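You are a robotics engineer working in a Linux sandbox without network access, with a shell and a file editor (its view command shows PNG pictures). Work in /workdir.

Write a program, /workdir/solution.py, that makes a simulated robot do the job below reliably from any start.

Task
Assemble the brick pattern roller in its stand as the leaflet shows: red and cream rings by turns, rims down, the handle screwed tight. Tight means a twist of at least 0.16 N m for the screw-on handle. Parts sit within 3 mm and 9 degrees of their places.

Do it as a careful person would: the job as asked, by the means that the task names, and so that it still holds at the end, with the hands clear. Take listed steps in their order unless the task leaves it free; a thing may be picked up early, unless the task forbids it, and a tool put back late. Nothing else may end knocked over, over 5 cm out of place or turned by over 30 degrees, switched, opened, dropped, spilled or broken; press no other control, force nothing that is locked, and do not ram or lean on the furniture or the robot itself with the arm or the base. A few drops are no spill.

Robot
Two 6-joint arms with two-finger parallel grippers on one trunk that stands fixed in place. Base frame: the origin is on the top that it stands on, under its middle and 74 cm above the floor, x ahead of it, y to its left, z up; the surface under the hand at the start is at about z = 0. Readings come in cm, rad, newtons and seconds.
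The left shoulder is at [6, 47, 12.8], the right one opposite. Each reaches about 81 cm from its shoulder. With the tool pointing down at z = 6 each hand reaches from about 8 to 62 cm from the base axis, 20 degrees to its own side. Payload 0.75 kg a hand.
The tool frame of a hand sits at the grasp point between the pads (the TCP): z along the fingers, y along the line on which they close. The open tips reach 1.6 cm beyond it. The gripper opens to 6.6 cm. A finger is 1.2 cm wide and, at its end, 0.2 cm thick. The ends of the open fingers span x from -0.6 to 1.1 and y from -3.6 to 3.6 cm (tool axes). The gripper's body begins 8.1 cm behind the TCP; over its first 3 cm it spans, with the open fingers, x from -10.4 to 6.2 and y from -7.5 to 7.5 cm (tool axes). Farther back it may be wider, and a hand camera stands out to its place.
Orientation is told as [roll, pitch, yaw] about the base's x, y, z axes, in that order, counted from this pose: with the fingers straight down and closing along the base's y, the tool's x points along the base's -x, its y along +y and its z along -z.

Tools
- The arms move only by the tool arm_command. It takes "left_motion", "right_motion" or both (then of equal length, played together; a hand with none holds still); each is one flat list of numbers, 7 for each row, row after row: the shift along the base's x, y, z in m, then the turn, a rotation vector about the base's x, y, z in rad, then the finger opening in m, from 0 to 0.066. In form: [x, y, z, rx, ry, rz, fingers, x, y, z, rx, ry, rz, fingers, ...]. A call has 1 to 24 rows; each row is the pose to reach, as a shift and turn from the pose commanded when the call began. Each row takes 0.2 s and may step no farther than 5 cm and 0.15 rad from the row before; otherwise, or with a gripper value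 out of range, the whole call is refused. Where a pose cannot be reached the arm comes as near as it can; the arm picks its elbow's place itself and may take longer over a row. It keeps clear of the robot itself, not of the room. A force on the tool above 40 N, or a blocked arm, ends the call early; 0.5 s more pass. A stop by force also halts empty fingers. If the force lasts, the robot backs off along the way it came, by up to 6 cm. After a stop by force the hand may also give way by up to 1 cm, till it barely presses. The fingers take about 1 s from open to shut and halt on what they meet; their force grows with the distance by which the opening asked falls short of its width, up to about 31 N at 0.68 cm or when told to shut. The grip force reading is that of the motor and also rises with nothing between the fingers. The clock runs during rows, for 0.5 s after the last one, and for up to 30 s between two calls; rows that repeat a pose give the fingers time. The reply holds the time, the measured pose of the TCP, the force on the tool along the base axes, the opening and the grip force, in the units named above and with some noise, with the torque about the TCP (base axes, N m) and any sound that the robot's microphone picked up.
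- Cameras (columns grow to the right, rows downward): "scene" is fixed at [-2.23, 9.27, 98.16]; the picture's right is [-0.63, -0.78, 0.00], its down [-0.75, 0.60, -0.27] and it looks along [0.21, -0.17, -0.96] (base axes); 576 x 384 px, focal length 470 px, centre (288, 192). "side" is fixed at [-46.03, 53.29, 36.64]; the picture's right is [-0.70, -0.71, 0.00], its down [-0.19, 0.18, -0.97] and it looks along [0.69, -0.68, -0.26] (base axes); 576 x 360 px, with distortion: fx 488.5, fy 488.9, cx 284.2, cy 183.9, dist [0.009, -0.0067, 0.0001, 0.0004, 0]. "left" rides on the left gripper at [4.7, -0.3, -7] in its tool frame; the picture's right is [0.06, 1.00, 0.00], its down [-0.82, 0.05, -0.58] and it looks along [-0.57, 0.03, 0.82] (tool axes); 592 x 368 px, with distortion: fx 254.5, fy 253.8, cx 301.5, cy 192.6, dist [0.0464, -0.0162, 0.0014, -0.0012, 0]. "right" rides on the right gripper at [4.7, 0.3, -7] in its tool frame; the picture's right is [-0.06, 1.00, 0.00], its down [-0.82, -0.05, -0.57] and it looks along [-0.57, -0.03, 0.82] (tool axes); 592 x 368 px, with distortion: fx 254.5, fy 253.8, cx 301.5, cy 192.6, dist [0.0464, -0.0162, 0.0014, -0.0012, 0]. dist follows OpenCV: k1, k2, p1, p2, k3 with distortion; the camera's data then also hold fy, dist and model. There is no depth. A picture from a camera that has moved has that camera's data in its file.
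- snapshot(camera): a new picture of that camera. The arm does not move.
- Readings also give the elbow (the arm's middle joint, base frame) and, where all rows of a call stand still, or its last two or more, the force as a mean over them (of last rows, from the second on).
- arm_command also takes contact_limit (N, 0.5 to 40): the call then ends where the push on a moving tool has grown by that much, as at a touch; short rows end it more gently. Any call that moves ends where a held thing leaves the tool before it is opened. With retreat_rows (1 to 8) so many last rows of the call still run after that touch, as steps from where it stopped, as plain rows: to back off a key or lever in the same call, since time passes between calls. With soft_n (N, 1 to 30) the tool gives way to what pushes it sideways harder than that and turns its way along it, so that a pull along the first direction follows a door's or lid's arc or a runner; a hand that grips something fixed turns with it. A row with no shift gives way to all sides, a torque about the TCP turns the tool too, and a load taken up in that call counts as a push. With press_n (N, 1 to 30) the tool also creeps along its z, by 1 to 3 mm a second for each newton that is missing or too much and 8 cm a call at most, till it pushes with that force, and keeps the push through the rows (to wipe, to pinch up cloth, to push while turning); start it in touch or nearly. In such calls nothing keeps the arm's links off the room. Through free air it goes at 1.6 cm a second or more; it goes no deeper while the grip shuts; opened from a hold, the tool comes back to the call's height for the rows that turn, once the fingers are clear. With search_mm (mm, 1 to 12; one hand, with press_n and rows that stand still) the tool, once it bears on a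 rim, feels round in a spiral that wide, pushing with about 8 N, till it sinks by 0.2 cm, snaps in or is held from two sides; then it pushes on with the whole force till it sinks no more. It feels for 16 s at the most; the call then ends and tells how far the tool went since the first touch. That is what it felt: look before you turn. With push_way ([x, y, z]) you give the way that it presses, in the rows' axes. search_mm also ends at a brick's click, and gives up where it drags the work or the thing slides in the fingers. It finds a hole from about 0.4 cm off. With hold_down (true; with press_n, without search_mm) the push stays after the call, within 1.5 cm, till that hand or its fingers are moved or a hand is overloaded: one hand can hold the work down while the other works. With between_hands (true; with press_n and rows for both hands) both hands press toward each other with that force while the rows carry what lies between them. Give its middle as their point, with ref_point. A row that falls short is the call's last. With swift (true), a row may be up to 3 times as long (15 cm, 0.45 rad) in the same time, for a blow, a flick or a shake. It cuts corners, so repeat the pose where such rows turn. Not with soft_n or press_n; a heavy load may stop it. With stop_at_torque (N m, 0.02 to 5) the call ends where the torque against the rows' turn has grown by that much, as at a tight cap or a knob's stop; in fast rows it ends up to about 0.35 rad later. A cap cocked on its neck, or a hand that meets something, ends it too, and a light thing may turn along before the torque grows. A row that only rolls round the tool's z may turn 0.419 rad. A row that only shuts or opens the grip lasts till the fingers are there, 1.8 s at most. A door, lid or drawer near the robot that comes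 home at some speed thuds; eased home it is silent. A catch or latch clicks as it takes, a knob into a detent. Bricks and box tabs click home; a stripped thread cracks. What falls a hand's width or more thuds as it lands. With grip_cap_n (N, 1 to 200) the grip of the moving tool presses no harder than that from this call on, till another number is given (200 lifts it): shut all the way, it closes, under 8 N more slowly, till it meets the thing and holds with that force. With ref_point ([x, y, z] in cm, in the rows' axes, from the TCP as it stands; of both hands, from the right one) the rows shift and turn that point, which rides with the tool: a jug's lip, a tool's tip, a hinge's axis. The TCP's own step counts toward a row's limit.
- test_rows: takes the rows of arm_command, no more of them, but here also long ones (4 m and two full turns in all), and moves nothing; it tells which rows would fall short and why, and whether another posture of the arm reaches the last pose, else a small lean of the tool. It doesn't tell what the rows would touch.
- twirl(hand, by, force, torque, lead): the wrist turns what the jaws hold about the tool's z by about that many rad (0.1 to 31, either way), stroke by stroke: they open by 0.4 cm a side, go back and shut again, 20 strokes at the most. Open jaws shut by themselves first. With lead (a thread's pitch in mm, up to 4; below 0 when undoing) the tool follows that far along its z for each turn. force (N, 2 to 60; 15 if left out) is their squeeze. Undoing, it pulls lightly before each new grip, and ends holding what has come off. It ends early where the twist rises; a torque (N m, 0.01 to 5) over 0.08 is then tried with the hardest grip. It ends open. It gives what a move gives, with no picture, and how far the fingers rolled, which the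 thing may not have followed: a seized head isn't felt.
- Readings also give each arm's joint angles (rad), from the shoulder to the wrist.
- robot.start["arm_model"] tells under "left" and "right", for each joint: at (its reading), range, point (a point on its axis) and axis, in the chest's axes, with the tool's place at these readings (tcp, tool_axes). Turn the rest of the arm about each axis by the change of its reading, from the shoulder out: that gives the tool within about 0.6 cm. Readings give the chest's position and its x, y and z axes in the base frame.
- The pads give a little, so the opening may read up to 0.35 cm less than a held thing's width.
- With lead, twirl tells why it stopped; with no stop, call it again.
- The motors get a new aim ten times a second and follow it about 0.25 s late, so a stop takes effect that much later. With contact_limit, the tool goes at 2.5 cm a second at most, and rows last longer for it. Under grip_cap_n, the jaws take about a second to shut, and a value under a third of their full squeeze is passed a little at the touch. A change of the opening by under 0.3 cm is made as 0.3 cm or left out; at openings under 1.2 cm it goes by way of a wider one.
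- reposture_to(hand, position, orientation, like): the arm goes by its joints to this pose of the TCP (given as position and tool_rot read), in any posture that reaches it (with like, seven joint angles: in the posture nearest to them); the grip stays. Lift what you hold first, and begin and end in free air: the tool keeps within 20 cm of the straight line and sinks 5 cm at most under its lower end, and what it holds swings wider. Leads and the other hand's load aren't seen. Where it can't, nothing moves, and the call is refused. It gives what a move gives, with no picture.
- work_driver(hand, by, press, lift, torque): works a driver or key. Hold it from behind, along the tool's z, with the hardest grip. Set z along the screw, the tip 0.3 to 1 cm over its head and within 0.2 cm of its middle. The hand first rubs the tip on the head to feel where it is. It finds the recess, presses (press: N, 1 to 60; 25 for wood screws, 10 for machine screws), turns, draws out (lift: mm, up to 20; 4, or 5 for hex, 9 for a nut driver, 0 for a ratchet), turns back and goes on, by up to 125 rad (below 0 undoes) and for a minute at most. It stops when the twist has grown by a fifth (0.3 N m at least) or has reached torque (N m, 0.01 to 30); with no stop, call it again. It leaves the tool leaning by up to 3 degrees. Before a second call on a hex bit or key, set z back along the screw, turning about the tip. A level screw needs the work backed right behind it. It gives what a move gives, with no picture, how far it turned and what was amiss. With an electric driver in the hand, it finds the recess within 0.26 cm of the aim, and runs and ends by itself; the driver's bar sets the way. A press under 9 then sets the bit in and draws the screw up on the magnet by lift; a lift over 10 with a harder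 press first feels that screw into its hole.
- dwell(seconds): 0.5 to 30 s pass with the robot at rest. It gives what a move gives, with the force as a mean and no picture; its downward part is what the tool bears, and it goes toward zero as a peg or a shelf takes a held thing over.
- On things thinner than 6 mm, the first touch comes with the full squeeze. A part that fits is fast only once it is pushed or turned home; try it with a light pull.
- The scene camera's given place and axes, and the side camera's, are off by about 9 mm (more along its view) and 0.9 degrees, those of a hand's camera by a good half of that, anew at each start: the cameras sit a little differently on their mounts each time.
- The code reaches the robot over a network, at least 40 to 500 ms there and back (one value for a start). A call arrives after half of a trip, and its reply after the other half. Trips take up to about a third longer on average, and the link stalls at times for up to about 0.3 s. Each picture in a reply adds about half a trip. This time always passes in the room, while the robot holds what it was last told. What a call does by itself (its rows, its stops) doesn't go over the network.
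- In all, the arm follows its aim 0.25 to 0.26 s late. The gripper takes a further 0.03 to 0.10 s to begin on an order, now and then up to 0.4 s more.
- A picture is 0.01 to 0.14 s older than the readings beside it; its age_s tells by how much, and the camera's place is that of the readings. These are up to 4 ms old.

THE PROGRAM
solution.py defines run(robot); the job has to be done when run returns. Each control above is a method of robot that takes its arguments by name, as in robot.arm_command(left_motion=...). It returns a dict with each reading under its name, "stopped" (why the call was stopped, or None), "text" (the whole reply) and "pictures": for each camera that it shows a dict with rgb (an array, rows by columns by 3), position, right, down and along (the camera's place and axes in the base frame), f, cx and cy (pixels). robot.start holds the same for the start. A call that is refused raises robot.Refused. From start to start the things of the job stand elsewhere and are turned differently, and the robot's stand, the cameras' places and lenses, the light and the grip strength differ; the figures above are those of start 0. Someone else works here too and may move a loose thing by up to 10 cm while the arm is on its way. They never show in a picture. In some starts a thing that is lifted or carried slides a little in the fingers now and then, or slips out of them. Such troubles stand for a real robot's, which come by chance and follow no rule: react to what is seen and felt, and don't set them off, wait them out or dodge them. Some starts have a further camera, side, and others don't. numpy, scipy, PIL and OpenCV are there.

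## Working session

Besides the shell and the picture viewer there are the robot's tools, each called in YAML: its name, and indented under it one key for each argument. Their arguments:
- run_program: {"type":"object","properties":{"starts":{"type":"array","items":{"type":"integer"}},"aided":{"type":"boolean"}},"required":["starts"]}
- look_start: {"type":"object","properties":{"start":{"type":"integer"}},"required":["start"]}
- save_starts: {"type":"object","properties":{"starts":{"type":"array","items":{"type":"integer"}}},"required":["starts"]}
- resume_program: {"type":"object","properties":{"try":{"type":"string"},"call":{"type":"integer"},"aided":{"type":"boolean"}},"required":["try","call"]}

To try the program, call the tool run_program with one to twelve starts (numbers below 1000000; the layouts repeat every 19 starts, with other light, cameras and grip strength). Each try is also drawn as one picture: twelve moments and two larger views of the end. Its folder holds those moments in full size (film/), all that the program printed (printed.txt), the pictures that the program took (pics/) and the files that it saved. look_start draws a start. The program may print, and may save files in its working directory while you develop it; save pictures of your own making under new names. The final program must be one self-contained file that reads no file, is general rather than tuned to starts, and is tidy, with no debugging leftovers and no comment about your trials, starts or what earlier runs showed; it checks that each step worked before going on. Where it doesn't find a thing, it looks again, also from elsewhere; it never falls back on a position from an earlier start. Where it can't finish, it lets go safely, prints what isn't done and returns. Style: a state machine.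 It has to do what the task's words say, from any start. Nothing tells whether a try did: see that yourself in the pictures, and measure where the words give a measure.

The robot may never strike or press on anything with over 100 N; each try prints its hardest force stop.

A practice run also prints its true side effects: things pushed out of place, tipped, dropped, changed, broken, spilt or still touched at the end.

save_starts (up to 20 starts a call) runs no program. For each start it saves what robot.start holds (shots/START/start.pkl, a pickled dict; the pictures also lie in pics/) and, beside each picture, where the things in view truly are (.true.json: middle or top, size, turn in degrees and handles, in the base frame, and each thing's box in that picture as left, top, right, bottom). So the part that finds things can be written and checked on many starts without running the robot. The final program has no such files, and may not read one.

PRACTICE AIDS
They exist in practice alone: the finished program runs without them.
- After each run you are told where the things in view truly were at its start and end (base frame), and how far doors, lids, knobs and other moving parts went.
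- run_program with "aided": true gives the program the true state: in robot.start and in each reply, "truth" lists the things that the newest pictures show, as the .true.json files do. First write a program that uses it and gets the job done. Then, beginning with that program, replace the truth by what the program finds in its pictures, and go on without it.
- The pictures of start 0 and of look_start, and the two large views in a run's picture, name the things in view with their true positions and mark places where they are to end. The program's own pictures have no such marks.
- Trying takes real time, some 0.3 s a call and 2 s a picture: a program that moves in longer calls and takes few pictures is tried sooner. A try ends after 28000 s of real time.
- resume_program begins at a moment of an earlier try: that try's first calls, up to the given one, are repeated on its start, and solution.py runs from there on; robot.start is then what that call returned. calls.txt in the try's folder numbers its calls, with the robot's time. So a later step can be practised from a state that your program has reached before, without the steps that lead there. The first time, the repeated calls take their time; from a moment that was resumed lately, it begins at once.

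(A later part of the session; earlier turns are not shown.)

View /workdir/v/ends_044.png

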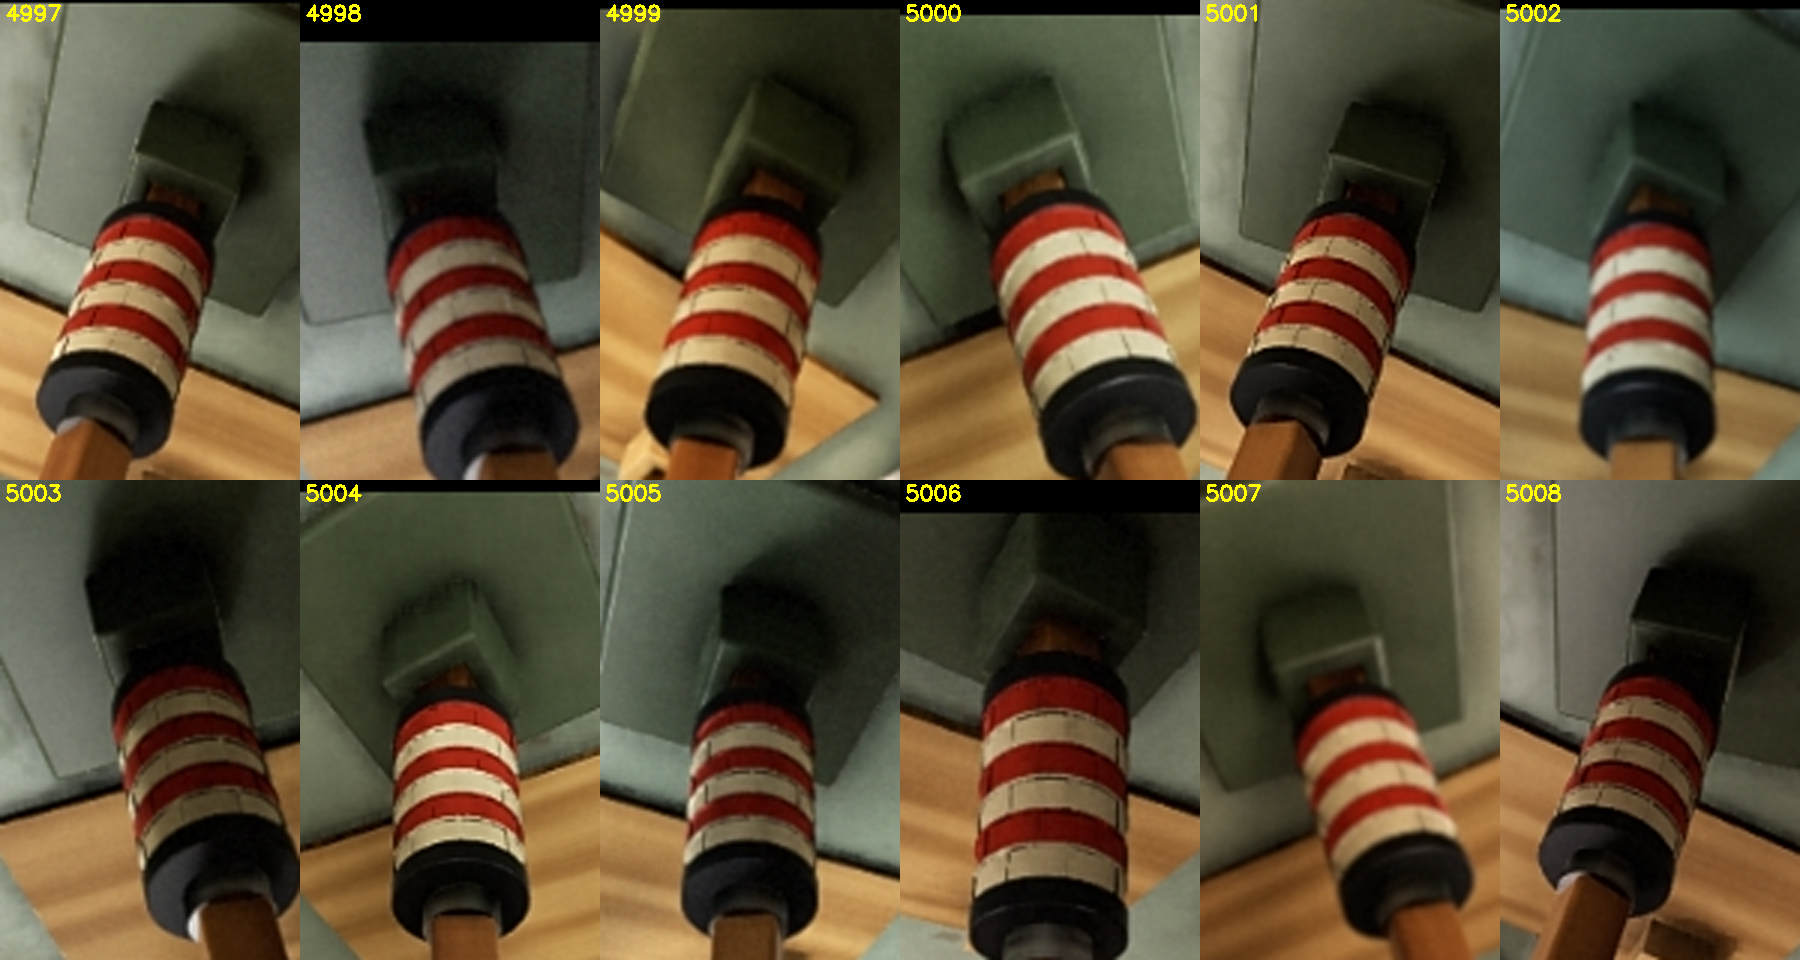

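run_program:
  starts: [5009,5010,5011,5012,5013,5014,5015,5016,5017,5018,5019,5020]

```text
start 5009: the program ran to its end; ended at 887 s after 587 calls; force stops 0; side effects: none; picture: runs/045_start5009/film.png
truly, at the start (base frame, cm): roller stand middle [23.0, -9.5, 2.5], turned -80.0 degrees; roller axle middle [43.8, -29.1, 5.5], turned 177.0 degrees; end disc middle [16.5, -24.0, 1.3], turned -90.0 degrees; red pattern ring middle [16.0, 16.0, 1.4], turned -90.0 degrees; cream pattern ring middle [24.5, 7.0, 1.4], turned -90.0 degrees; red pattern ring middle [15.0, 9.1, 1.4], turned 134.0 degrees; cream pattern ring middle [32.4, 18.0, 1.4], turned -59.0 degrees; red pattern ring middle [24.5, 16.0, 1.4], turned -90.0 degrees; cream pattern ring middle [35.6, 9.1, 1.4], turned 65.0 degrees; end disc middle [30.5, -24.0, 1.3], turned -90.0 degrees; screw-on handle middle [16.5, -33.0, 3.6], turned -90.0 degrees; ring parts board middle [24.5, 11.5, 0.4], turned -90.0 degrees; axle parts board middle [24.5, -28.5, 1.9], turned -90.0 degrees; roller leaflet middle [52.4, -7.9, 13.3], turned -86.0 degrees; grey trial tile middle [56.0, -46.5, 0.4], turned -99.0 degrees
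truly, at the end (base frame, cm): roller stand middle [23.0, -9.5, 2.5], turned -80.0 degrees; roller axle middle [23.0, -9.5, 9.1], turned -82.0 degrees; end disc middle [23.0, -9.5, 15.1], turned -176.0 degrees; red pattern ring middle [23.0, -9.5, 8.6], turned -83.0 degrees; cream pattern ring middle [23.0, -9.5, 9.7], turned -173.0 degrees; red pattern ring middle [23.0, -9.5, 10.8], turned -174.0 degrees; cream pattern ring middle [23.0, -9.5, 14.1], turned 4.0 degrees; red pattern ring middle [23.0, -9.5, 13.0], turned -85.0 degrees; cream pattern ring middle [23.0, -9.5, 11.9], turned 96.0 degrees; end disc middle [23.0, -9.5, 7.6], turned 97.0 degrees; screw-on handle middle [23.0, -9.5, 18.3], turned -21.0 degrees; axle parts board middle [24.5, -28.5, 1.9], turned -90.0 degrees; sealed plaster tub middle [53.5, 51.5, 6.4], turned -75.0 degrees; ring parts board middle [24.5, 11.5, 0.4], turned -90.0 degrees; grey trial tile middle [56.0, -46.5, 0.4], turned -99.0 degrees
The roller is assembled, and its handle is tightened to 0.36 N m.

start 5010: the program ran to its end; ended at 1194 s after 674 calls; force stops 0; side effects: none; picture: runs/045_start5010/film.png
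truly, at the start (base frame, cm): roller stand middle [18.2, -4.8, 2.5], turned -92.0 degrees; roller axle middle [44.1, -30.4, 1.3], turned -79.0 degrees; end disc middle [11.5, -19.0, 1.3], turned -90.0 degrees; red pattern ring middle [11.0, 21.0, 1.4], turned -90.0 degrees; cream pattern ring middle [24.2, 12.4, 1.4], turned -25.0 degrees; red pattern ring middle [11.8, 14.4, 1.4], turned 22.0 degrees; cream pattern ring middle [31.1, 22.9, 1.4], turned -55.0 degrees; red pattern ring middle [22.0, 24.9, 1.4], turned -26.0 degrees; cream pattern ring middle [33.0, 12.3, 1.2], turned 74.0 degrees; end disc middle [25.5, -19.0, 1.3], turned -90.0 degrees; screw-on handle middle [11.5, -28.0, 3.6], turned -90.0 degrees; roller leaflet middle [48.5, -4.7, 13.3], turned -89.0 degrees; axle parts board middle [19.5, -23.5, 1.9], turned -90.0 degrees; ring parts board middle [19.5, 16.5, 0.4], turned -90.0 degrees; grey trial tile middle [51.0, -41.5, 0.4], turned -99.0 degrees
truly, at the end (base frame, cm): roller stand middle [18.2, -4.8, 2.5], turned -92.0 degrees; roller axle middle [18.2, -4.8, 9.1], turned 86.0 degrees; end disc middle [18.3, -4.8, 7.6], turned -94.0 degrees; red pattern ring middle [18.3, -4.8, 13.0], turned -97.0 degrees; cream pattern ring middle [18.2, -4.8, 14.1], turned -7.0 degrees; red pattern ring middle [18.3, -4.8, 10.8], turned 84.0 degrees; cream pattern ring middle [18.3, -4.8, 11.9], turned -6.0 degrees; red pattern ring middle [18.2, -4.8, 8.6], turned -5.0 degrees; cream pattern ring middle [18.3, -4.8, 9.7], turned -96.0 degrees; end disc middle [18.2, -4.8, 15.1], turned 172.0 degrees; screw-on handle middle [18.2, -4.8, 18.3], turned -17.0 degrees; axle parts board middle [19.5, -23.5, 1.9], turned -90.0 degrees; sealed plaster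 tub middle [48.5, 56.5, 6.4], turned -75.0 degrees; grey trial tile middle [51.0, -41.5, 0.4], turned -99.0 degrees; ring parts board middle [19.5, 16.5, 0.4], turned -90.0 degrees; red trial tile middle [51.0, -58.5, 0.4], turned -84.0 degrees
Setback: the axle lay awkwardly.
Setback: the red ring is not as it was seen.
The roller is assembled, and its handle is tightened to 0.33 N m.

start 5011: the program ran to its end; ended at 1066 s after 680 calls; force stops 0; side effects: none; picture: runs/045_start5011/film.png
truly, at the start (base frame, cm): roller stand middle [16.1, -3.0, 2.5], turned -99.0 degrees; roller axle middle [24.9, -27.9, 8.3], turned -88.0 degrees; end disc middle [10.6, -19.8, 1.3], turned -88.0 degrees; red pattern ring middle [13.6, 20.6, 1.4], turned -77.0 degrees; cream pattern ring middle [19.8, 13.2, 1.4], turned -92.0 degrees; red pattern ring middle [11.3, 13.6, 1.4], turned -92.0 degrees; cream pattern ring middle [28.6, 21.9, 1.4], turned -92.0 degrees; red pattern ring middle [20.6, 20.0, 1.4], turned -178.0 degrees; cream pattern ring middle [32.7, 14.0, 1.4], turned 65.0 degrees; end disc middle [32.5, -23.5, 1.1], turned -83.0 degrees; screw-on handle middle [10.9, -28.8, 3.6], turned -88.0 degrees; roller leaflet middle [47.5, -4.1, 13.3], turned -89.0 degrees; axle parts board middle [18.8, -24.1, 1.9], turned -88.0 degrees; ring parts board middle [19.9, 17.7, 0.4], turned -92.0 degrees; grey trial tile middle [51.0, -41.5, 0.4], turned -99.0 degrees
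truly, at the end (base frame, cm): roller stand middle [16.1, -3.0, 2.5], turned -99.0 degrees; roller axle middle [16.1, -3.0, 9.1], turned 79.0 degrees; end disc middle [16.1, -3.0, 15.1], turned -105.0 degrees; red pattern ring middle [16.1, -3.0, 13.0], turned -14.0 degrees; cream pattern ring middle [16.0, -3.0, 11.9], turned -104.0 degrees; red pattern ring middle [16.1, -3.1, 8.6], turned -102.0 degrees; cream pattern ring middle [16.1, -3.0, 9.7], turned -102.0 degrees; red pattern ring middle [16.1, -3.0, 10.8], turned 167.0 degrees; cream pattern ring middle [16.1, -3.0, 14.1], turned 165.0 degrees; end disc middle [16.1, -3.0, 7.6], turned 78.0 degrees; screw-on handle middle [16.1, -3.0, 18.3], turned -23.0 degrees; axle parts board middle [18.7, -24.1, 1.9], turned -88.0 degrees; sealed plaster tub middle [48.5, 56.5, 6.4], turned -75.0 degrees; ring parts board middle [19.9, 17.7, 0.4], turned -92.0 degrees; grey trial tile middle [51.0, -41.5, 0.4], turned -99.0 degrees; red trial tile middle [51.0, -58.5, 0.4], turned -84.0 degrees
The roller is assembled, and its handle is tightened to 0.34 N m.

start 5012: the program ran to its end; ended at 1041 s after 720 calls; force stops 0; side effects: none; picture: runs/045_start5012/film.png
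truly, at the start (base frame, cm): roller stand middle [15.6, -0.6, 2.5], turned -92.0 degrees; roller axle middle [38.4, -19.7, 5.8], turned -87.0 degrees; end disc middle [10.8, -14.8, 1.3], turned -88.0 degrees; red pattern ring middle [9.4, 24.2, 1.4], turned 135.0 degrees; cream pattern ring middle [22.4, 17.9, 1.4], turned -15.0 degrees; red pattern ring middle [11.0, 17.0, 1.4], turned -90.0 degrees; cream pattern ring middle [24.7, 28.8, 1.4], turned -70.0 degrees; red pattern ring middle [17.8, 27.6, 1.4], turned 100.0 degrees; cream pattern ring middle [30.8, 21.3, 1.4], turned 103.0 degrees; end disc middle [24.7, -14.3, 1.3], turned -88.0 degrees; screw-on handle middle [11.1, -23.8, 3.6], turned -88.0 degrees; roller leaflet middle [47.4, 0.3, 13.3], turned -89.0 degrees; axle parts board middle [18.9, -19.0, 1.9], turned -88.0 degrees; ring parts board middle [19.5, 21.5, 0.4], turned -90.0 degrees; grey trial tile middle [51.0, -36.5, 0.4], turned -99.0 degrees
truly, at the end (base frame, cm): roller stand middle [15.6, -0.6, 2.5], turned -92.0 degrees; roller axle middle [15.6, -0.6, 9.1], turned 86.0 degrees; end disc middle [15.6, -0.6, 15.1], turned -99.0 degrees; red pattern ring middle [15.6, -0.6, 13.0], turned 172.0 degrees; cream pattern ring middle [15.6, -0.6, 14.1], turned 82.0 degrees; red pattern ring middle [15.6, -0.6, 10.8], turned -7.0 degrees; cream pattern ring middle [15.6, -0.6, 9.7], turned -96.0 degrees; red pattern ring middle [15.6, -0.6, 8.6], turned 84.0 degrees; cream pattern ring middle [15.6, -0.6, 11.9], turned 83.0 degrees; end disc middle [15.6, -0.6, 7.6], turned 173.0 degrees; screw-on handle middle [15.6, -0.6, 18.3], turned -21.0 degrees; ring parts board middle [19.6, 21.7, 0.4], turned -90.0 degrees; axle parts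 board middle [18.9, -19.0, 1.9], turned -88.0 degrees; sealed plaster tub middle [48.5, 61.5, 6.4], turned -75.0 degrees; grey trial tile middle [51.0, -36.5, 0.4], turned -99.0 degrees; red trial tile middle [51.0, -53.5, 0.4], turned -84.0 degrees
Setback: the axle did not go on.
Setback: the axle did not go on.
The roller is assembled, and its handle is tightened to 0.36 N m.

start 5013: the program ran to its end; ended at 895 s after 647 calls; force stops 0; side effects: none; picture: runs/045_start5013/film.png
truly, at the start (base frame, cm): roller stand middle [15.6, 2.0, 2.5], turned -83.0 degrees; roller axle middle [32.9, -38.9, 1.3], turned 2.0 degrees; end disc middle [11.5, -14.0, 1.3], turned -90.0 degrees; red pattern ring middle [11.0, 26.0, 1.4], turned -90.0 degrees; cream pattern ring middle [21.2, 16.9, 1.4], turned 8.0 degrees; red pattern ring middle [9.4, 19.1, 1.4], turned -141.0 degrees; cream pattern ring middle [29.6, 26.5, 1.4], turned 24.0 degrees; red pattern ring middle [18.8, 28.5, 1.4], turned 17.0 degrees; cream pattern ring middle [31.4, 18.5, 1.4], turned 166.0 degrees; end disc middle [25.5, -14.0, 1.3], turned -90.0 degrees; screw-on handle middle [11.5, -23.0, 3.6], turned -90.0 degrees; roller leaflet middle [46.5, 6.8, 13.3], turned -93.0 degrees; ring parts board middle [19.5, 21.5, 0.4], turned -90.0 degrees; axle parts board middle [19.5, -18.5, 1.9], turned -90.0 degrees; grey trial tile middle [51.0, -36.5, 0.4], turned -99.0 degrees; sealed plaster tub middle [48.5, 61.5, 6.4], turned -75.0 degrees
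truly, at the end (base frame, cm): roller stand middle [15.6, 2.0, 2.5], turned -83.0 degrees; roller axle middle [15.6, 2.0, 9.1], turned -175.0 degrees; end disc middle [15.6, 2.0, 15.1], turned -89.0 degrees; red pattern ring middle [15.6, 2.0, 8.6], turned -86.0 degrees; cream pattern ring middle [15.6, 2.0, 11.9], turned 3.0 degrees; red pattern ring middle [15.6, 2.0, 10.8], turned -176.0 degrees; cream pattern ring middle [15.6, 2.0, 9.7], turned 4.0 degrees; red pattern ring middle [15.6, 2.0, 13.0], turned 3.0 degrees; cream pattern ring middle [15.6, 2.0, 14.1], turned -178.0 degrees; end disc middle [15.6, 2.0, 7.6], turned -175.0 degrees; screw-on handle middle [15.6, 2.0, 18.3], turned -33.0 degrees; ring parts board middle [19.5, 21.5, 0.4], turned -90.0 degrees; axle parts board middle [19.5, -18.5, 1.9], turned -90.0 degrees; sealed plaster tub middle [48.5, 61.5, 6.4], turned -75.0 degrees; grey trial tile middle [51.0, -36.5, 0.4], turned -99.0 degrees; red trial tile middle [51.0, -53.5, 0.4], turned -84.0 degrees
The roller is assembled, and its handle is tightened to 0.30 N m.

start 5014: the program ran to its end; ended at 996 s after 642 calls; force stops 0; side effects: none; picture: runs/045_start5014/film.png
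truly, at the start (base frame, cm): roller stand middle [17.4, -4.2, 2.5], turned -95.0 degrees; roller axle middle [38.6, -19.4, 6.1], turned -2.0 degrees; end disc middle [11.5, -19.0, 1.3], turned -90.0 degrees; red pattern ring middle [5.8, 22.2, 1.2], turned 100.0 degrees; cream pattern ring middle [20.9, 16.0, 1.4], turned 114.0 degrees; red pattern ring middle [10.8, 13.9, 1.4], turned 39.0 degrees; cream pattern ring middle [27.6, 25.4, 1.4], turned 99.0 degrees; red pattern ring middle [20.2, 27.1, 1.1], turned 60.0 degrees; cream pattern ring middle [28.0, 12.0, 1.4], turned -90.0 degrees; end disc middle [25.5, -19.0, 1.3], turned -90.0 degrees; screw-on handle middle [11.5, -28.0, 3.6], turned -90.0 degrees; roller leaflet middle [47.6, -9.3, 13.3], turned -91.0 degrees; axle parts board middle [19.5, -23.5, 1.9], turned -90.0 degrees; ring parts board middle [19.5, 16.5, 0.4], turned -90.0 degrees; grey trial tile middle [51.0, -41.5, 0.4], turned -99.0 degrees
truly, at the end (base frame, cm): roller stand middle [17.4, -4.2, 2.5], turned -95.0 degrees; roller axle middle [17.4, -4.2, 9.1], turned 173.0 degrees; end disc middle [17.4, -4.2, 15.1], turned -102.0 degrees; red pattern ring middle [17.4, -4.2, 10.8], turned 171.0 degrees; cream pattern ring middle [17.4, -4.2, 14.1], turned 169.0 degrees; red pattern ring middle [17.4, -4.2, 13.0], turned 80.0 degrees; cream pattern ring middle [17.4, -4.2, 9.7], turned 81.0 degrees; red pattern ring middle [17.4, -4.2, 8.6], turned 171.0 degrees; cream pattern ring middle [17.4, -4.2, 11.9], turned -10.0 degrees; end disc middle [17.4, -4.2, 7.6], turned 171.0 degrees; screw-on handle middle [17.4, -4.2, 18.3], turned 72.0 degrees; axle parts board middle [19.5, -23.5, 1.9], turned -90.0 degrees; sealed plaster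 tub middle [48.5, 56.5, 6.4], turned -75.0 degrees; grey trial tile middle [51.0, -41.5, 0.4], turned -99.0 degrees; ring parts board middle [19.5, 16.5, 0.4], turned -90.0 degrees; red trial tile middle [51.0, -58.5, 0.4], turned -84.0 degrees
Setback: the axle did not go on.
The roller is assembled, and its handle is tightened to 0.32 N m.

start 5015: the program ran to its end; ended at 875 s after 649 calls; force stops 0; side effects: none; picture: runs/045_start5015/film.png
truly, at the start (base frame, cm): roller stand middle [16.7, 2.2, 2.5], turned -89.0 degrees; roller axle middle [25.5, -22.5, 8.3], turned -90.0 degrees; end disc middle [33.3, -13.3, 1.1], turned 0.0 degrees; red pattern ring middle [7.4, 25.9, 1.4], turned -180.0 degrees; cream pattern ring middle [23.0, 20.3, 1.4], turned -40.0 degrees; red pattern ring middle [11.0, 17.0, 1.4], turned -90.0 degrees; cream pattern ring middle [27.0, 31.3, 1.3], turned 71.0 degrees; red pattern ring middle [19.3, 28.8, 1.4], turned 72.0 degrees; cream pattern ring middle [32.4, 16.9, 1.4], turned 176.0 degrees; end disc middle [25.5, -14.0, 1.3], turned -90.0 degrees; screw-on handle middle [11.5, -23.0, 3.6], turned -90.0 degrees; ring parts board middle [19.5, 21.5, 0.4], turned -90.0 degrees; roller leaflet middle [47.9, 0.0, 13.3], turned -88.0 degrees; axle parts board middle [19.5, -18.5, 1.9], turned -90.0 degrees; sealed plaster tub middle [48.5, 61.5, 6.4], turned -75.0 degrees
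truly, at the end (base frame, cm): roller stand middle [16.7, 2.2, 2.5], turned -89.0 degrees; roller axle middle [16.7, 2.2, 9.1], turned -1.0 degrees; end disc middle [16.7, 2.2, 7.7], turned 89.0 degrees; red pattern ring middle [16.8, 2.2, 10.8], turned 178.0 degrees; cream pattern ring middle [16.7, 2.2, 14.1], turned -93.0 degrees; red pattern ring middle [16.7, 2.2, 13.0], turned -92.0 degrees; cream pattern ring middle [16.8, 2.2, 9.7], turned 179.0 degrees; red pattern ring middle [16.7, 2.2, 8.6], turned 89.0 degrees; cream pattern ring middle [16.8, 2.2, 11.9], turned -2.0 degrees; end disc middle [16.7, 2.2, 15.1], turned -93.0 degrees; screw-on handle middle [16.7, 2.2, 18.3], turned -29.0 degrees; ring parts board middle [19.5, 21.5, 0.4], turned -90.0 degrees; axle parts board middle [19.4, -18.6, 1.9], turned -90.0 degrees; sealed plaster tub middle [48.5, 61.5, 6.4], turned -75.0 degrees; grey trial tile middle [51.0, -36.5, 0.4], turned -99.0 degrees; red trial tile middle [51.0, -53.5, 0.4], turned -84.0 degrees
The roller is assembled, and its handle is tightened to 0.31 N m.

start 5016: the program ran to its end; ended at 890 s after 647 calls; force stops 0; side effects: none; picture: runs/045_start5016/film.png
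truly, at the start (base frame, cm): roller stand middle [17.3, -2.1, 2.5], turned -89.0 degrees; roller axle middle [25.5, -27.5, 8.3], turned -90.0 degrees; end disc middle [11.5, -19.0, 1.3], turned -90.0 degrees; red pattern ring middle [11.0, 21.0, 1.4], turned -90.0 degrees; cream pattern ring middle [17.7, 12.0, 1.4], turned 1.0 degrees; red pattern ring middle [8.7, 13.3, 1.4], turned 76.0 degrees; cream pattern ring middle [28.0, 21.0, 1.4], turned -90.0 degrees; red pattern ring middle [20.9, 24.8, 1.4], turned -85.0 degrees; cream pattern ring middle [26.3, 12.9, 1.4], turned -59.0 degrees; end disc middle [25.5, -19.0, 1.3], turned -90.0 degrees; screw-on handle middle [11.5, -28.0, 3.6], turned -90.0 degrees; roller leaflet middle [46.6, -9.7, 13.3], turned -89.0 degrees; axle parts board middle [19.5, -23.5, 1.9], turned -90.0 degrees; ring parts board middle [19.5, 16.5, 0.4], turned -90.0 degrees; grey trial tile middle [51.0, -41.5, 0.4], turned -99.0 degrees
truly, at the end (base frame, cm): roller stand middle [17.3, -2.1, 2.5], turned -89.0 degrees; roller axle middle [17.3, -2.1, 9.1], turned 89.0 degrees; end disc middle [17.3, -2.1, 15.1], turned -95.0 degrees; red pattern ring middle [17.3, -2.1, 13.0], turned -3.0 degrees; cream pattern ring middle [17.3, -2.1, 11.9], turned 87.0 degrees; red pattern ring middle [17.3, -2.1, 10.8], turned 87.0 degrees; cream pattern ring middle [17.3, -2.1, 9.7], turned -92.0 degrees; red pattern ring middle [17.4, -2.1, 8.6], turned -92.0 degrees; cream pattern ring middle [17.3, -2.1, 14.1], turned -4.0 degrees; end disc middle [17.3, -2.2, 7.6], turned 88.0 degrees; screw-on handle middle [17.3, -2.1, 18.3], turned -12.0 degrees; axle parts board middle [19.5, -23.6, 1.9], turned -90.0 degrees; sealed plaster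 tub middle [48.5, 56.5, 6.4], turned -75.0 degrees; grey trial tile middle [51.0, -41.5, 0.4], turned -99.0 degrees; ring parts board middle [19.5, 16.5, 0.4], turned -90.0 degrees; red trial tile middle [51.0, -58.5, 0.4], turned -84.0 degrees
The roller is assembled, and its handle is tightened to 0.32 N m.

start 5017: the program ran to its end; ended at 447 s after 262 calls; force stops 0; side effects: none; picture: runs/045_start5017/film.png
truly, at the start (base frame, cm): roller stand middle [17.5, -2.0, 2.5], turned -97.0 degrees; roller axle middle [43.8, -21.1, 1.4], turned -73.0 degrees; end disc middle [11.5, -19.0, 1.3], turned -90.0 degrees; red pattern ring middle [11.2, 22.1, 1.4], turned -90.0 degrees; cream pattern ring middle [18.2, 14.4, 1.4], turned 76.0 degrees; red pattern ring middle [11.1, 13.1, 1.4], turned -90.0 degrees; cream pattern ring middle [31.2, 23.1, 1.4], turned -78.0 degrees; red pattern ring middle [19.7, 22.1, 1.4], turned -90.0 degrees; cream pattern ring middle [33.3, 11.1, 1.2], turned 60.0 degrees; end disc middle [25.5, -19.0, 1.3], turned -90.0 degrees; screw-on handle middle [11.5, -28.0, 3.6], turned -90.0 degrees; roller leaflet middle [48.6, 1.3, 13.3], turned -90.0 degrees; axle parts board middle [19.5, -23.5, 1.9], turned -90.0 degrees; ring parts board middle [19.7, 17.6, 0.4], turned -90.0 degrees; grey trial tile middle [51.0, -41.5, 0.4], turned -99.0 degrees
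truly, at the end (base frame, cm): roller stand middle [17.5, -2.0, 2.5], turned -97.0 degrees; roller axle middle [23.1, -40.1, 1.3], turned -126.0 degrees; end disc middle [11.5, -19.0, 1.3], turned -90.0 degrees; red pattern ring middle [11.2, 22.1, 1.4], turned -90.0 degrees; cream pattern ring middle [18.2, 14.4, 1.4], turned 76.0 degrees; red pattern ring middle [11.1, 13.1, 1.4], turned -90.0 degrees; cream pattern ring middle [31.2, 23.1, 1.4], turned -78.0 degrees; red pattern ring middle [19.7, 22.1, 1.4], turned -90.0 degrees; cream pattern ring middle [33.3, 11.1, 1.2], turned 60.0 degrees; end disc middle [25.5, -19.0, 1.3], turned -90.0 degrees; screw-on handle middle [11.5, -28.0, 3.6], turned -90.0 degrees; axle parts board middle [19.5, -23.5, 1.9], turned -90.0 degrees; sealed plaster tub middle [48.5, 56.5, 6.4], turned -75.0 degrees; ring parts board middle [19.7, 17.6, 0.4], turned -90.0 degrees; grey trial tile middle [51.0, -41.5, 0.4], turned -99.0 degrees; red trial tile middle [51.0, -58.5, 0.4], turned -84.0 degrees
Setback: the axle lay awkwardly.
Setback: the axle could not be laid down.
Setback: the axle did not go on.
Setback: the axle did not go on.
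Setback: the axle did not go on.
Setback: the work is not to be seen below the axle.
Setback: the axle is not to be seen in its socket.
Setback: the axle did not go on.
Setback: the axle did not go on.
Setback: the work is not to be seen below the axle.
Setback: the work is not to be seen below the axle.
Stopped: the work is not to be seen below the axle. Still to be put on: axle, end disc, red ring, cream ring, red ring, cream ring, red ring, cream ring, end disc, handle. The handle is not screwed home.

start 5018: the program ran to its end; ended at 1064 s after 770 calls; force stops 0; side effects: none; picture: runs/045_start5018/film.png
truly, at the start (base frame, cm): roller stand middle [28.5, -9.1, 2.5], turned -82.0 degrees; roller axle middle [35.5, -32.5, 8.3], turned -90.0 degrees; end disc middle [21.5, -24.0, 1.3], turned -90.0 degrees; red pattern ring middle [16.6, 16.8, 1.4], turned 90.0 degrees; cream pattern ring middle [29.5, 7.0, 1.4], turned -90.0 degrees; red pattern ring middle [21.0, 7.0, 1.4], turned -90.0 degrees; cream pattern ring middle [38.0, 16.0, 1.4], turned -90.0 degrees; red pattern ring middle [29.2, 19.3, 1.4], turned 170.0 degrees; cream pattern ring middle [39.1, 8.5, 1.4], turned 108.0 degrees; end disc middle [35.5, -24.0, 1.3], turned -90.0 degrees; screw-on handle middle [21.5, -33.0, 3.6], turned -90.0 degrees; ring parts board middle [29.5, 11.5, 0.4], turned -90.0 degrees; axle parts board middle [29.5, -28.5, 1.9], turned -90.0 degrees; roller leaflet middle [57.1, -10.6, 13.3], turned -86.0 degrees; grey trial tile middle [61.0, -46.5, 0.4], turned -99.0 degrees; red trial tile middle [61.0, -63.5, 0.4], turned -84.0 degrees
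truly, at the end (base frame, cm): roller stand middle [28.5, -9.1, 2.5], turned -83.0 degrees; roller axle middle [28.5, -9.1, 9.1], turned 5.0 degrees; end disc middle [28.5, -9.1, 15.1], turned -179.0 degrees; red pattern ring middle [28.5, -9.1, 10.8], turned -177.0 degrees; cream pattern ring middle [28.5, -9.1, 11.9], turned -87.0 degrees; red pattern ring middle [28.5, -9.1, 13.0], turned -178.0 degrees; cream pattern ring middle [28.5, -9.1, 14.1], turned 2.0 degrees; red pattern ring middle [28.5, -9.1, 8.6], turned -86.0 degrees; cream pattern ring middle [28.5, -9.1, 9.7], turned 94.0 degrees; end disc middle [28.5, -9.1, 7.6], turned 95.0 degrees; screw-on handle middle [28.5, -9.1, 18.3], turned -64.0 degrees; axle parts board middle [29.4, -28.6, 1.9], turned -90.0 degrees; sealed plaster tub middle [58.5, 51.5, 6.4], turned -75.0 degrees; ring parts board middle [29.6, 11.7, 0.4], turned -90.0 degrees
Setback: the end disc did not go on.
Setback: the handle did not take the thread.
Setback: the handle did not take the thread.
Setback: the handle did not take the thread.
The roller is assembled, and its handle is tightened to 0.31 N m.

start 5019: the program ran to its end; ended at 1300 s after 780 calls; force stops 0; side effects: none; picture: runs/045_start5019/film.png
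truly, at the start (base frame, cm): roller stand middle [14.4, 3.8, 2.5], turned -88.0 degrees; roller axle middle [20.5, -22.5, 8.3], turned -90.0 degrees; end disc middle [6.5, -14.0, 1.3], turned -90.0 degrees; red pattern ring middle [6.7, 24.1, 1.4], turned 31.0 degrees; cream pattern ring middle [14.5, 17.0, 1.4], turned -90.0 degrees; red pattern ring middle [6.0, 17.0, 1.4], turned -90.0 degrees; cream pattern ring middle [27.8, 31.9, 1.1], turned 89.0 degrees; red pattern ring middle [14.1, 30.9, 1.4], turned -69.0 degrees; cream pattern ring middle [22.8, 21.5, 1.4], turned -174.0 degrees; end disc middle [20.5, -14.0, 1.3], turned -90.0 degrees; screw-on handle middle [6.5, -23.0, 3.6], turned -90.0 degrees; roller leaflet middle [40.1, 2.4, 13.3], turned -89.0 degrees; axle parts board middle [14.5, -18.5, 1.9], turned -90.0 degrees; ring parts board middle [14.5, 21.5, 0.4], turned -90.0 degrees; sealed plaster tub middle [43.5, 61.5, 6.4], turned -75.0 degrees
truly, at the end (base frame, cm): roller stand middle [14.4, 3.8, 2.5], turned -88.0 degrees; roller axle middle [14.4, 3.8, 9.1], turned -90.0 degrees; end disc middle [14.4, 3.8, 15.1], turned -94.0 degrees; red pattern ring middle [14.4, 3.8, 13.0], turned 87.0 degrees; cream pattern ring middle [14.4, 3.8, 14.1], turned -94.0 degrees; red pattern ring middle [14.4, 3.8, 10.8], turned -93.0 degrees; cream pattern ring middle [14.4, 3.8, 9.7], turned 178.0 degrees; red pattern ring middle [14.4, 3.8, 8.6], turned -2.0 degrees; cream pattern ring middle [14.4, 3.8, 11.9], turned -93.0 degrees; end disc middle [14.4, 3.8, 7.6], turned -91.0 degrees; screw-on handle middle [14.4, 3.8, 18.3], turned -41.0 degrees; sealed plaster tub middle [43.5, 61.5, 6.4], turned -75.0 degrees; grey trial tile middle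 [46.0, -36.5, 0.4], turned -99.0 degrees; red trial tile middle [46.0, -53.5, 0.4], turned -84.0 degrees; ring parts board middle [14.5, 21.5, 0.4], turned -90.0 degrees; axle parts board middle [14.5, -18.5, 1.9], turned -90.0 degrees
Setback: the fingers did not get round the red ring.
Setback: the handle did not take the thread.
Setback: the handle did not take the thread.
The roller is assembled, and its handle is tightened to 0.35 N m.

start 5020: the program ran to its end; ended at 846 s after 618 calls; force stops 0; side effects: none; picture: runs/045_start5020/film.png
truly, at the start (base frame, cm): roller stand middle [21.4, -8.2, 2.5], turned -79.0 degrees; roller axle middle [44.5, -22.2, 5.7], turned -175.0 degrees; end disc middle [38.6, -30.4, 1.0], turned -177.0 degrees; red pattern ring middle [13.9, 16.0, 1.4], turned 135.0 degrees; cream pattern ring middle [24.5, 7.0, 1.4], turned -90.0 degrees; red pattern ring middle [16.0, 7.0, 1.4], turned -90.0 degrees; cream pattern ring middle [38.1, 10.6, 1.2], turned -91.0 degrees; red pattern ring middle [24.4, 17.2, 1.4], turned -27.0 degrees; cream pattern ring middle [30.8, 8.6, 1.4], turned 82.0 degrees; end disc middle [30.5, -24.0, 1.3], turned -90.0 degrees; screw-on handle middle [16.5, -33.0, 3.6], turned -90.0 degrees; roller leaflet middle [53.7, -5.8, 13.3], turned -89.0 degrees; ring parts board middle [24.5, 11.5, 0.4], turned -90.0 degrees; axle parts board middle [24.5, -28.5, 1.9], turned -90.0 degrees
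truly, at the end (base frame, cm): roller stand middle [21.4, -8.2, 2.5], turned -79.0 degrees; roller axle middle [21.4, -8.2, 9.1], turned -81.0 degrees; end disc middle [21.4, -8.2, 7.6], turned -82.0 degrees; red pattern ring middle [21.4, -8.2, 13.0], turned -174.0 degrees; cream pattern ring middle [21.4, -8.2, 14.1], turned -84.0 degrees; red pattern ring middle [21.4, -8.3, 10.8], turned 7.0 degrees; cream pattern ring middle [21.4, -8.2, 9.7], turned -172.0 degrees; red pattern ring middle [21.4, -8.2, 8.6], turned 8.0 degrees; cream pattern ring middle [21.4, -8.2, 11.9], turned 97.0 degrees; end disc middle [21.4, -8.2, 15.1], turned 95.0 degrees; screw-on handle middle [21.4, -8.2, 18.3], turned 30.0 degrees; axle parts board middle [24.5, -28.5, 1.9], turned -90.0 degrees; sealed plaster tub middle [53.5, 51.5, 6.4], turned -75.0 degrees; ring parts board middle [24.5, 11.5, 0.4], turned -90.0 degrees; grey trial tile middle [56.0, -46.5, 0.4], turned -99.0 degrees
The roller is assembled, and its handle is tightened to 0.31 N m.
```

View /workdir/runs/045_start5017/film.png

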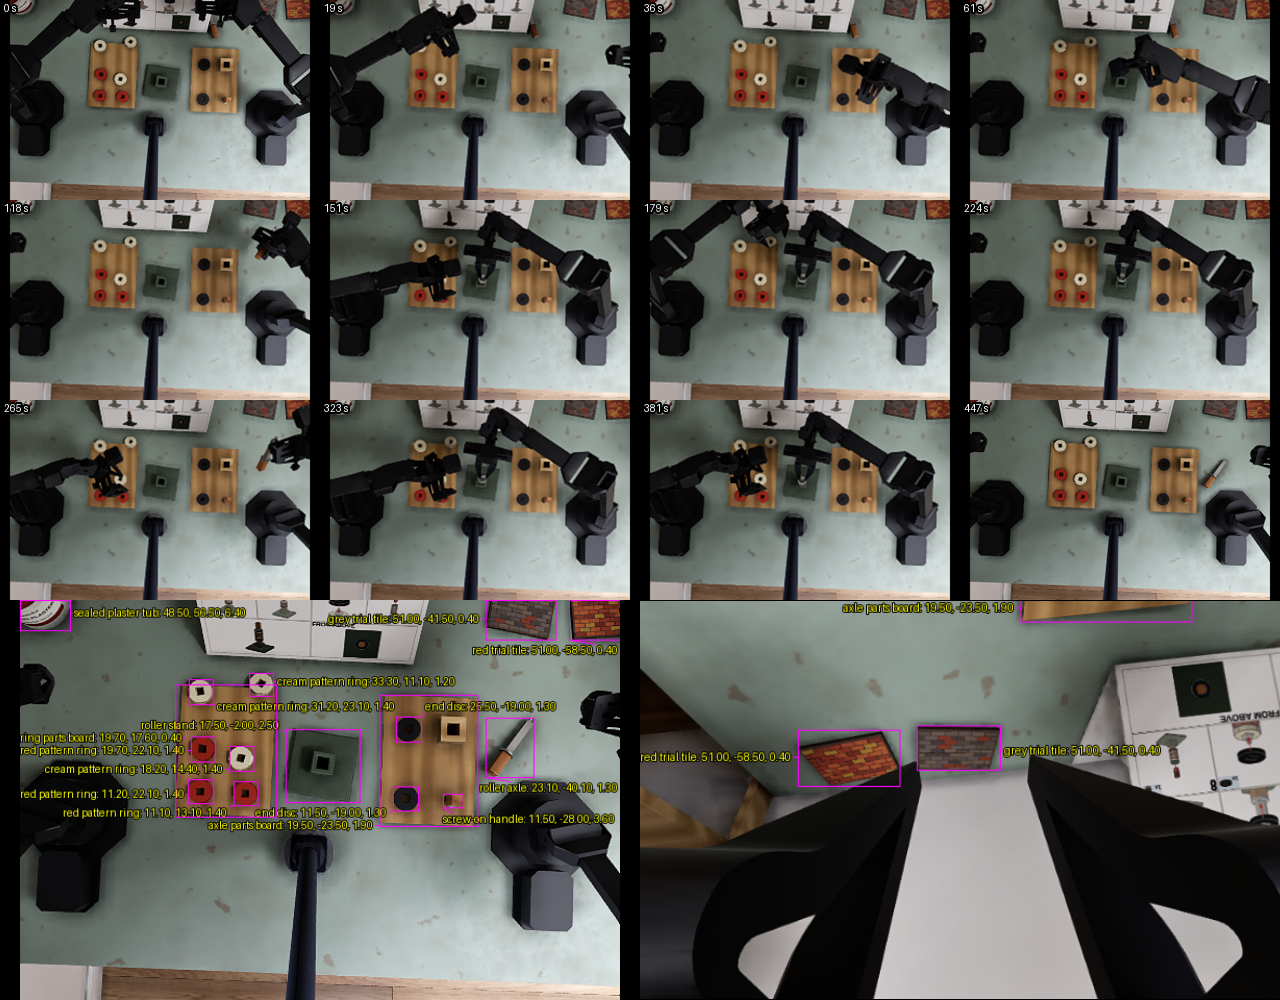

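```bash
cd /workdir && cp solution.py final_044.py; cat devtail.py | head -170; ls runs/045_start5017/pics | grep png | tr '\n' ' '
```

```text
# ---------------------------------------------------------------- development tail
import pickle as _pk, time as _time, traceback as _tb, os as _os, io as _io
np.set_printoptions(precision=3, suppress=True, linewidth=220, legacy='1.25')
_log = open('log.txt', 'w'); _job = [None]; _t0 = _time.time(); _n = [0]; _calls = [0]
def log(*a):
    j = _job[0]
    print('%.0f' % (j.link.readings['t'] if j else 0), *[str(x).replace('array', '').replace('\n', '') for x in a], file=_log, flush=True)
def dump(name, obj): _pk.dump(obj, open(name + '.pkl', 'wb'))
def compare(job, things=None):
    for t in things or job.world.things:
        key = {'red ring': 'red pattern', 'cream ring': 'cream pattern', 'axle': 'roller axle'}.get(t.kind.name, t.kind.name)
        c = carry(t.pose, [(0, 0, t.kind.height / 2)])[0]
        m = [x for x in job.link.shot.get('truth') or [] if key in x['name']] + ([] if things else [x for x in job.link.robot.start.get('truth') or [] if key in x['name']])
        if m:
            x = min(m, key=lambda x: norm(x['centre'] - c))
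            log('  truth', t.kind.name, np.round(x['centre'], 2), 'err', np.round(c - x['centre'], 2), 'yaw %.1f err %.1f' % (x['yaw'], np.degrees(wrap(yaw_of(t.pose) - np.radians(x['yaw']), QUARTER))), 'tilt %.1f/%s' % (np.degrees(tilt_of(t.pose)), x['tilt']))
_last = [None]
def null_merit(job):
    kind, (seat, clear), w, out = STEPS[job.done], job.seat(), job.roller, []
    for h in np.arange(0, clear + 0.3, 0.2):
        p, s, _ = fit([_last[0]], kind.shape, seat @ upright(0, 0, h, 0), (0.04, 0.04, 0.15, 0.025, 0.025, 0.1), [(w.shape, w.pose)], (4, 3, 2, 2))
        out.append(1.5 * s + 0.5 * kind.pattern.score([_last[0]], p[None], 0.35, [(w.shape, w.pose)])[0])
    log('null', kind.name, '%.2f %.2f' % (out[0], max(out)), 0.2 * int(np.argmax(out)))
def truths(job, *keys):
    T = (job.link.shot if keys else job.link.readings).get('truth') or []
    if T: log('  T', [(x['centre'], x['yaw'], x['tilt']) for x in T if any(k in x['name'] for k in keys or ('handle', 'roller stand', 'roller axle'))])
def show(tag, picture, *items):
    im = cv2.resize(((picture.rgb / 255) ** 0.75 * 255).astype(np.uint8), None, fx=2, fy=2, interpolation=cv2.INTER_CUBIC)
    for shape, pose, *others in items:
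        picture.drawn = np.zeros((0, 2)); edge_terms(picture, shape, pose, 2, others[0] if others else ())
        for u, v in picture.drawn: cv2.circle(im, (int(2 * u + 1), int(2 * v + 1)), 1, (0, 255, 255), -1)
    if tag == 'sight': dump('s%03d' % (_n[0] + 1), dict(rgb=picture.rgb, pose=picture.pose, free=np.packbits(picture.free), f=picture.focal[0], fy=picture.focal[1], cx=picture.centre[0], cy=picture.centre[1], dist=picture.distortion, PIC=1, items=[(i[0].pieces, i[1]) for i in items]))
    _n[0] += 1; cv2.imwrite('o%03d_%s.jpg' % (_n[0], tag.replace(' ', '_')), im[..., ::-1]); log('  pic', _n[0], tag)
_G = globals()
class _P(_pk.Pickler):
    def persistent_id(self, o):
        if isinstance(o, Link): return 'LINK'
        if isinstance(o, Kind) or (isinstance(o, type) and _G.get(o.__name__) is o and o.__module__ == Job.__module__):
            return next(k for k, v in _G.items() if v is o)
class _U(_pk.Unpickler):
    def persistent_load(self, k): return self.link if k == 'LINK' else _G[k]
def stunt(job, state):
    if _os.path.exists('/workdir/stunt.py'):
        if 'stunts' not in _G: exec(open('/workdir/stunt.py').read(), _G)
        return stunts(job, state) or state
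    return state
def checkpoint(job, state):
    log('STATE', state, 'call', _calls[0], 'done', job.done)
    with open('ck%03d.pkl' % _calls[0], 'wb') as f: _P(f).dump((job, state, _calls[0], {k: v for k, v in job.link.readings.items() if k != 'pictures'}))
class _Counted:
    def __init__(s, robot): s._r = robot
    def __getattr__(s, k):
        v = getattr(s._r, k)
        if k in ('start', 'Refused'): return v
        def f(**a):
            _calls[0] += 1
            return v(**a)
        return f
_init = Job.__init__
def _init2(self, robot):
    _job[0] = None; _init(self, robot); _job[0] = self
Job.__init__ = _init2
_run = run
def run(robot):
    robot = _Counted(robot)
    try:
        if robot.start.get('t', 9) > 1:
            path, *rest = open('/workdir/resume.txt').read().split()
            u = _U(open('/workdir/runs/' + path, 'rb')); u.link = Link(robot)
            job, state, _calls[0], u.link.readings = u.load(); _job[0] = job
            if _os.path.exists('/workdir/patch.py'): exec(open('/workdir/patch.py').read(), _G, dict(job=job, robot=robot))
            if rest != ['none']: job.run(rest[0] if rest else state)
        else: _run(robot)
    except Exception: print('CRASH', _tb.format_exc()[-500:]); log(_tb.format_exc().replace('\n', ' | '))
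    finally: log('real time %.0f cpu %.0f mem %d' % (_time.time() - _t0, _time.process_time(), __import__('resource').getrusage(0).ru_maxrss // 1024))
_call = Link.call
def _call2(self, control, **k):
    r = _call(self, control, **k)
    extra = [l for l in self.readings['text'].split('\n') if l.strip() and not l.startswith(('t:', 'head pan', 'left_', 'right_', 'chest', 'left joints allow', 'right joints allow', 'hardest press', 'stops '))]
    if extra: log('  TEXT', control, ' / '.join(extra)[:600])
    return r
Link.call = _call2
_raw = []; _send = Arm.send
def _send2(self, aims, **k):
    q0, a0 = self.reading, self.aim; r = _send(self, aims, **k)
    _raw.append((self.side, a0, q0, np.array(aims), self.reading, self.load is not None, r, self.link.readings[self.side + '_wrist_force'], self.link.readings[self.side + '_moment'])); dump('raw', _raw)
    return r
Arm.send = _send2
000_left.png 000_right.png 000_scene.png 000_side.png 008_scene.png 010_left.png 013_left.png 015_left.png 017_left.png 020_left.png 022_left.png 025_left.png 027_left.png 030_left.png 034_right.png 036_right.png 039_right.png 041_right.png 043_right.png 046_right.png 049_right.png 051_right.png 054_right.png 058_right.png 060_right.png 066_right.png 069_right.png 075_right.png 084_right.png 089_right.png 095_right.png 096_left.png 101_left.png 109_right.png 110_left.png 128_right.png 129_left.png 134_left.png 140_right.png 141_left.png 158_right.png 159_left.png 161_left.png 170_right.png 171_left.png 186_right.png 191_scene.png 195_right.png 196_left.png 201_left.png 209_right.png 210_left.png 215_left.png 228_left.png 233_right.png 234_left.png 238_left.png 240_right.png 241_left.png 251_right.png 252_left.png 256_left.png 264_right.png 265_left.png 269_left.png 280_right.png 284_scene.png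 288_right.png 293_right.png 
```

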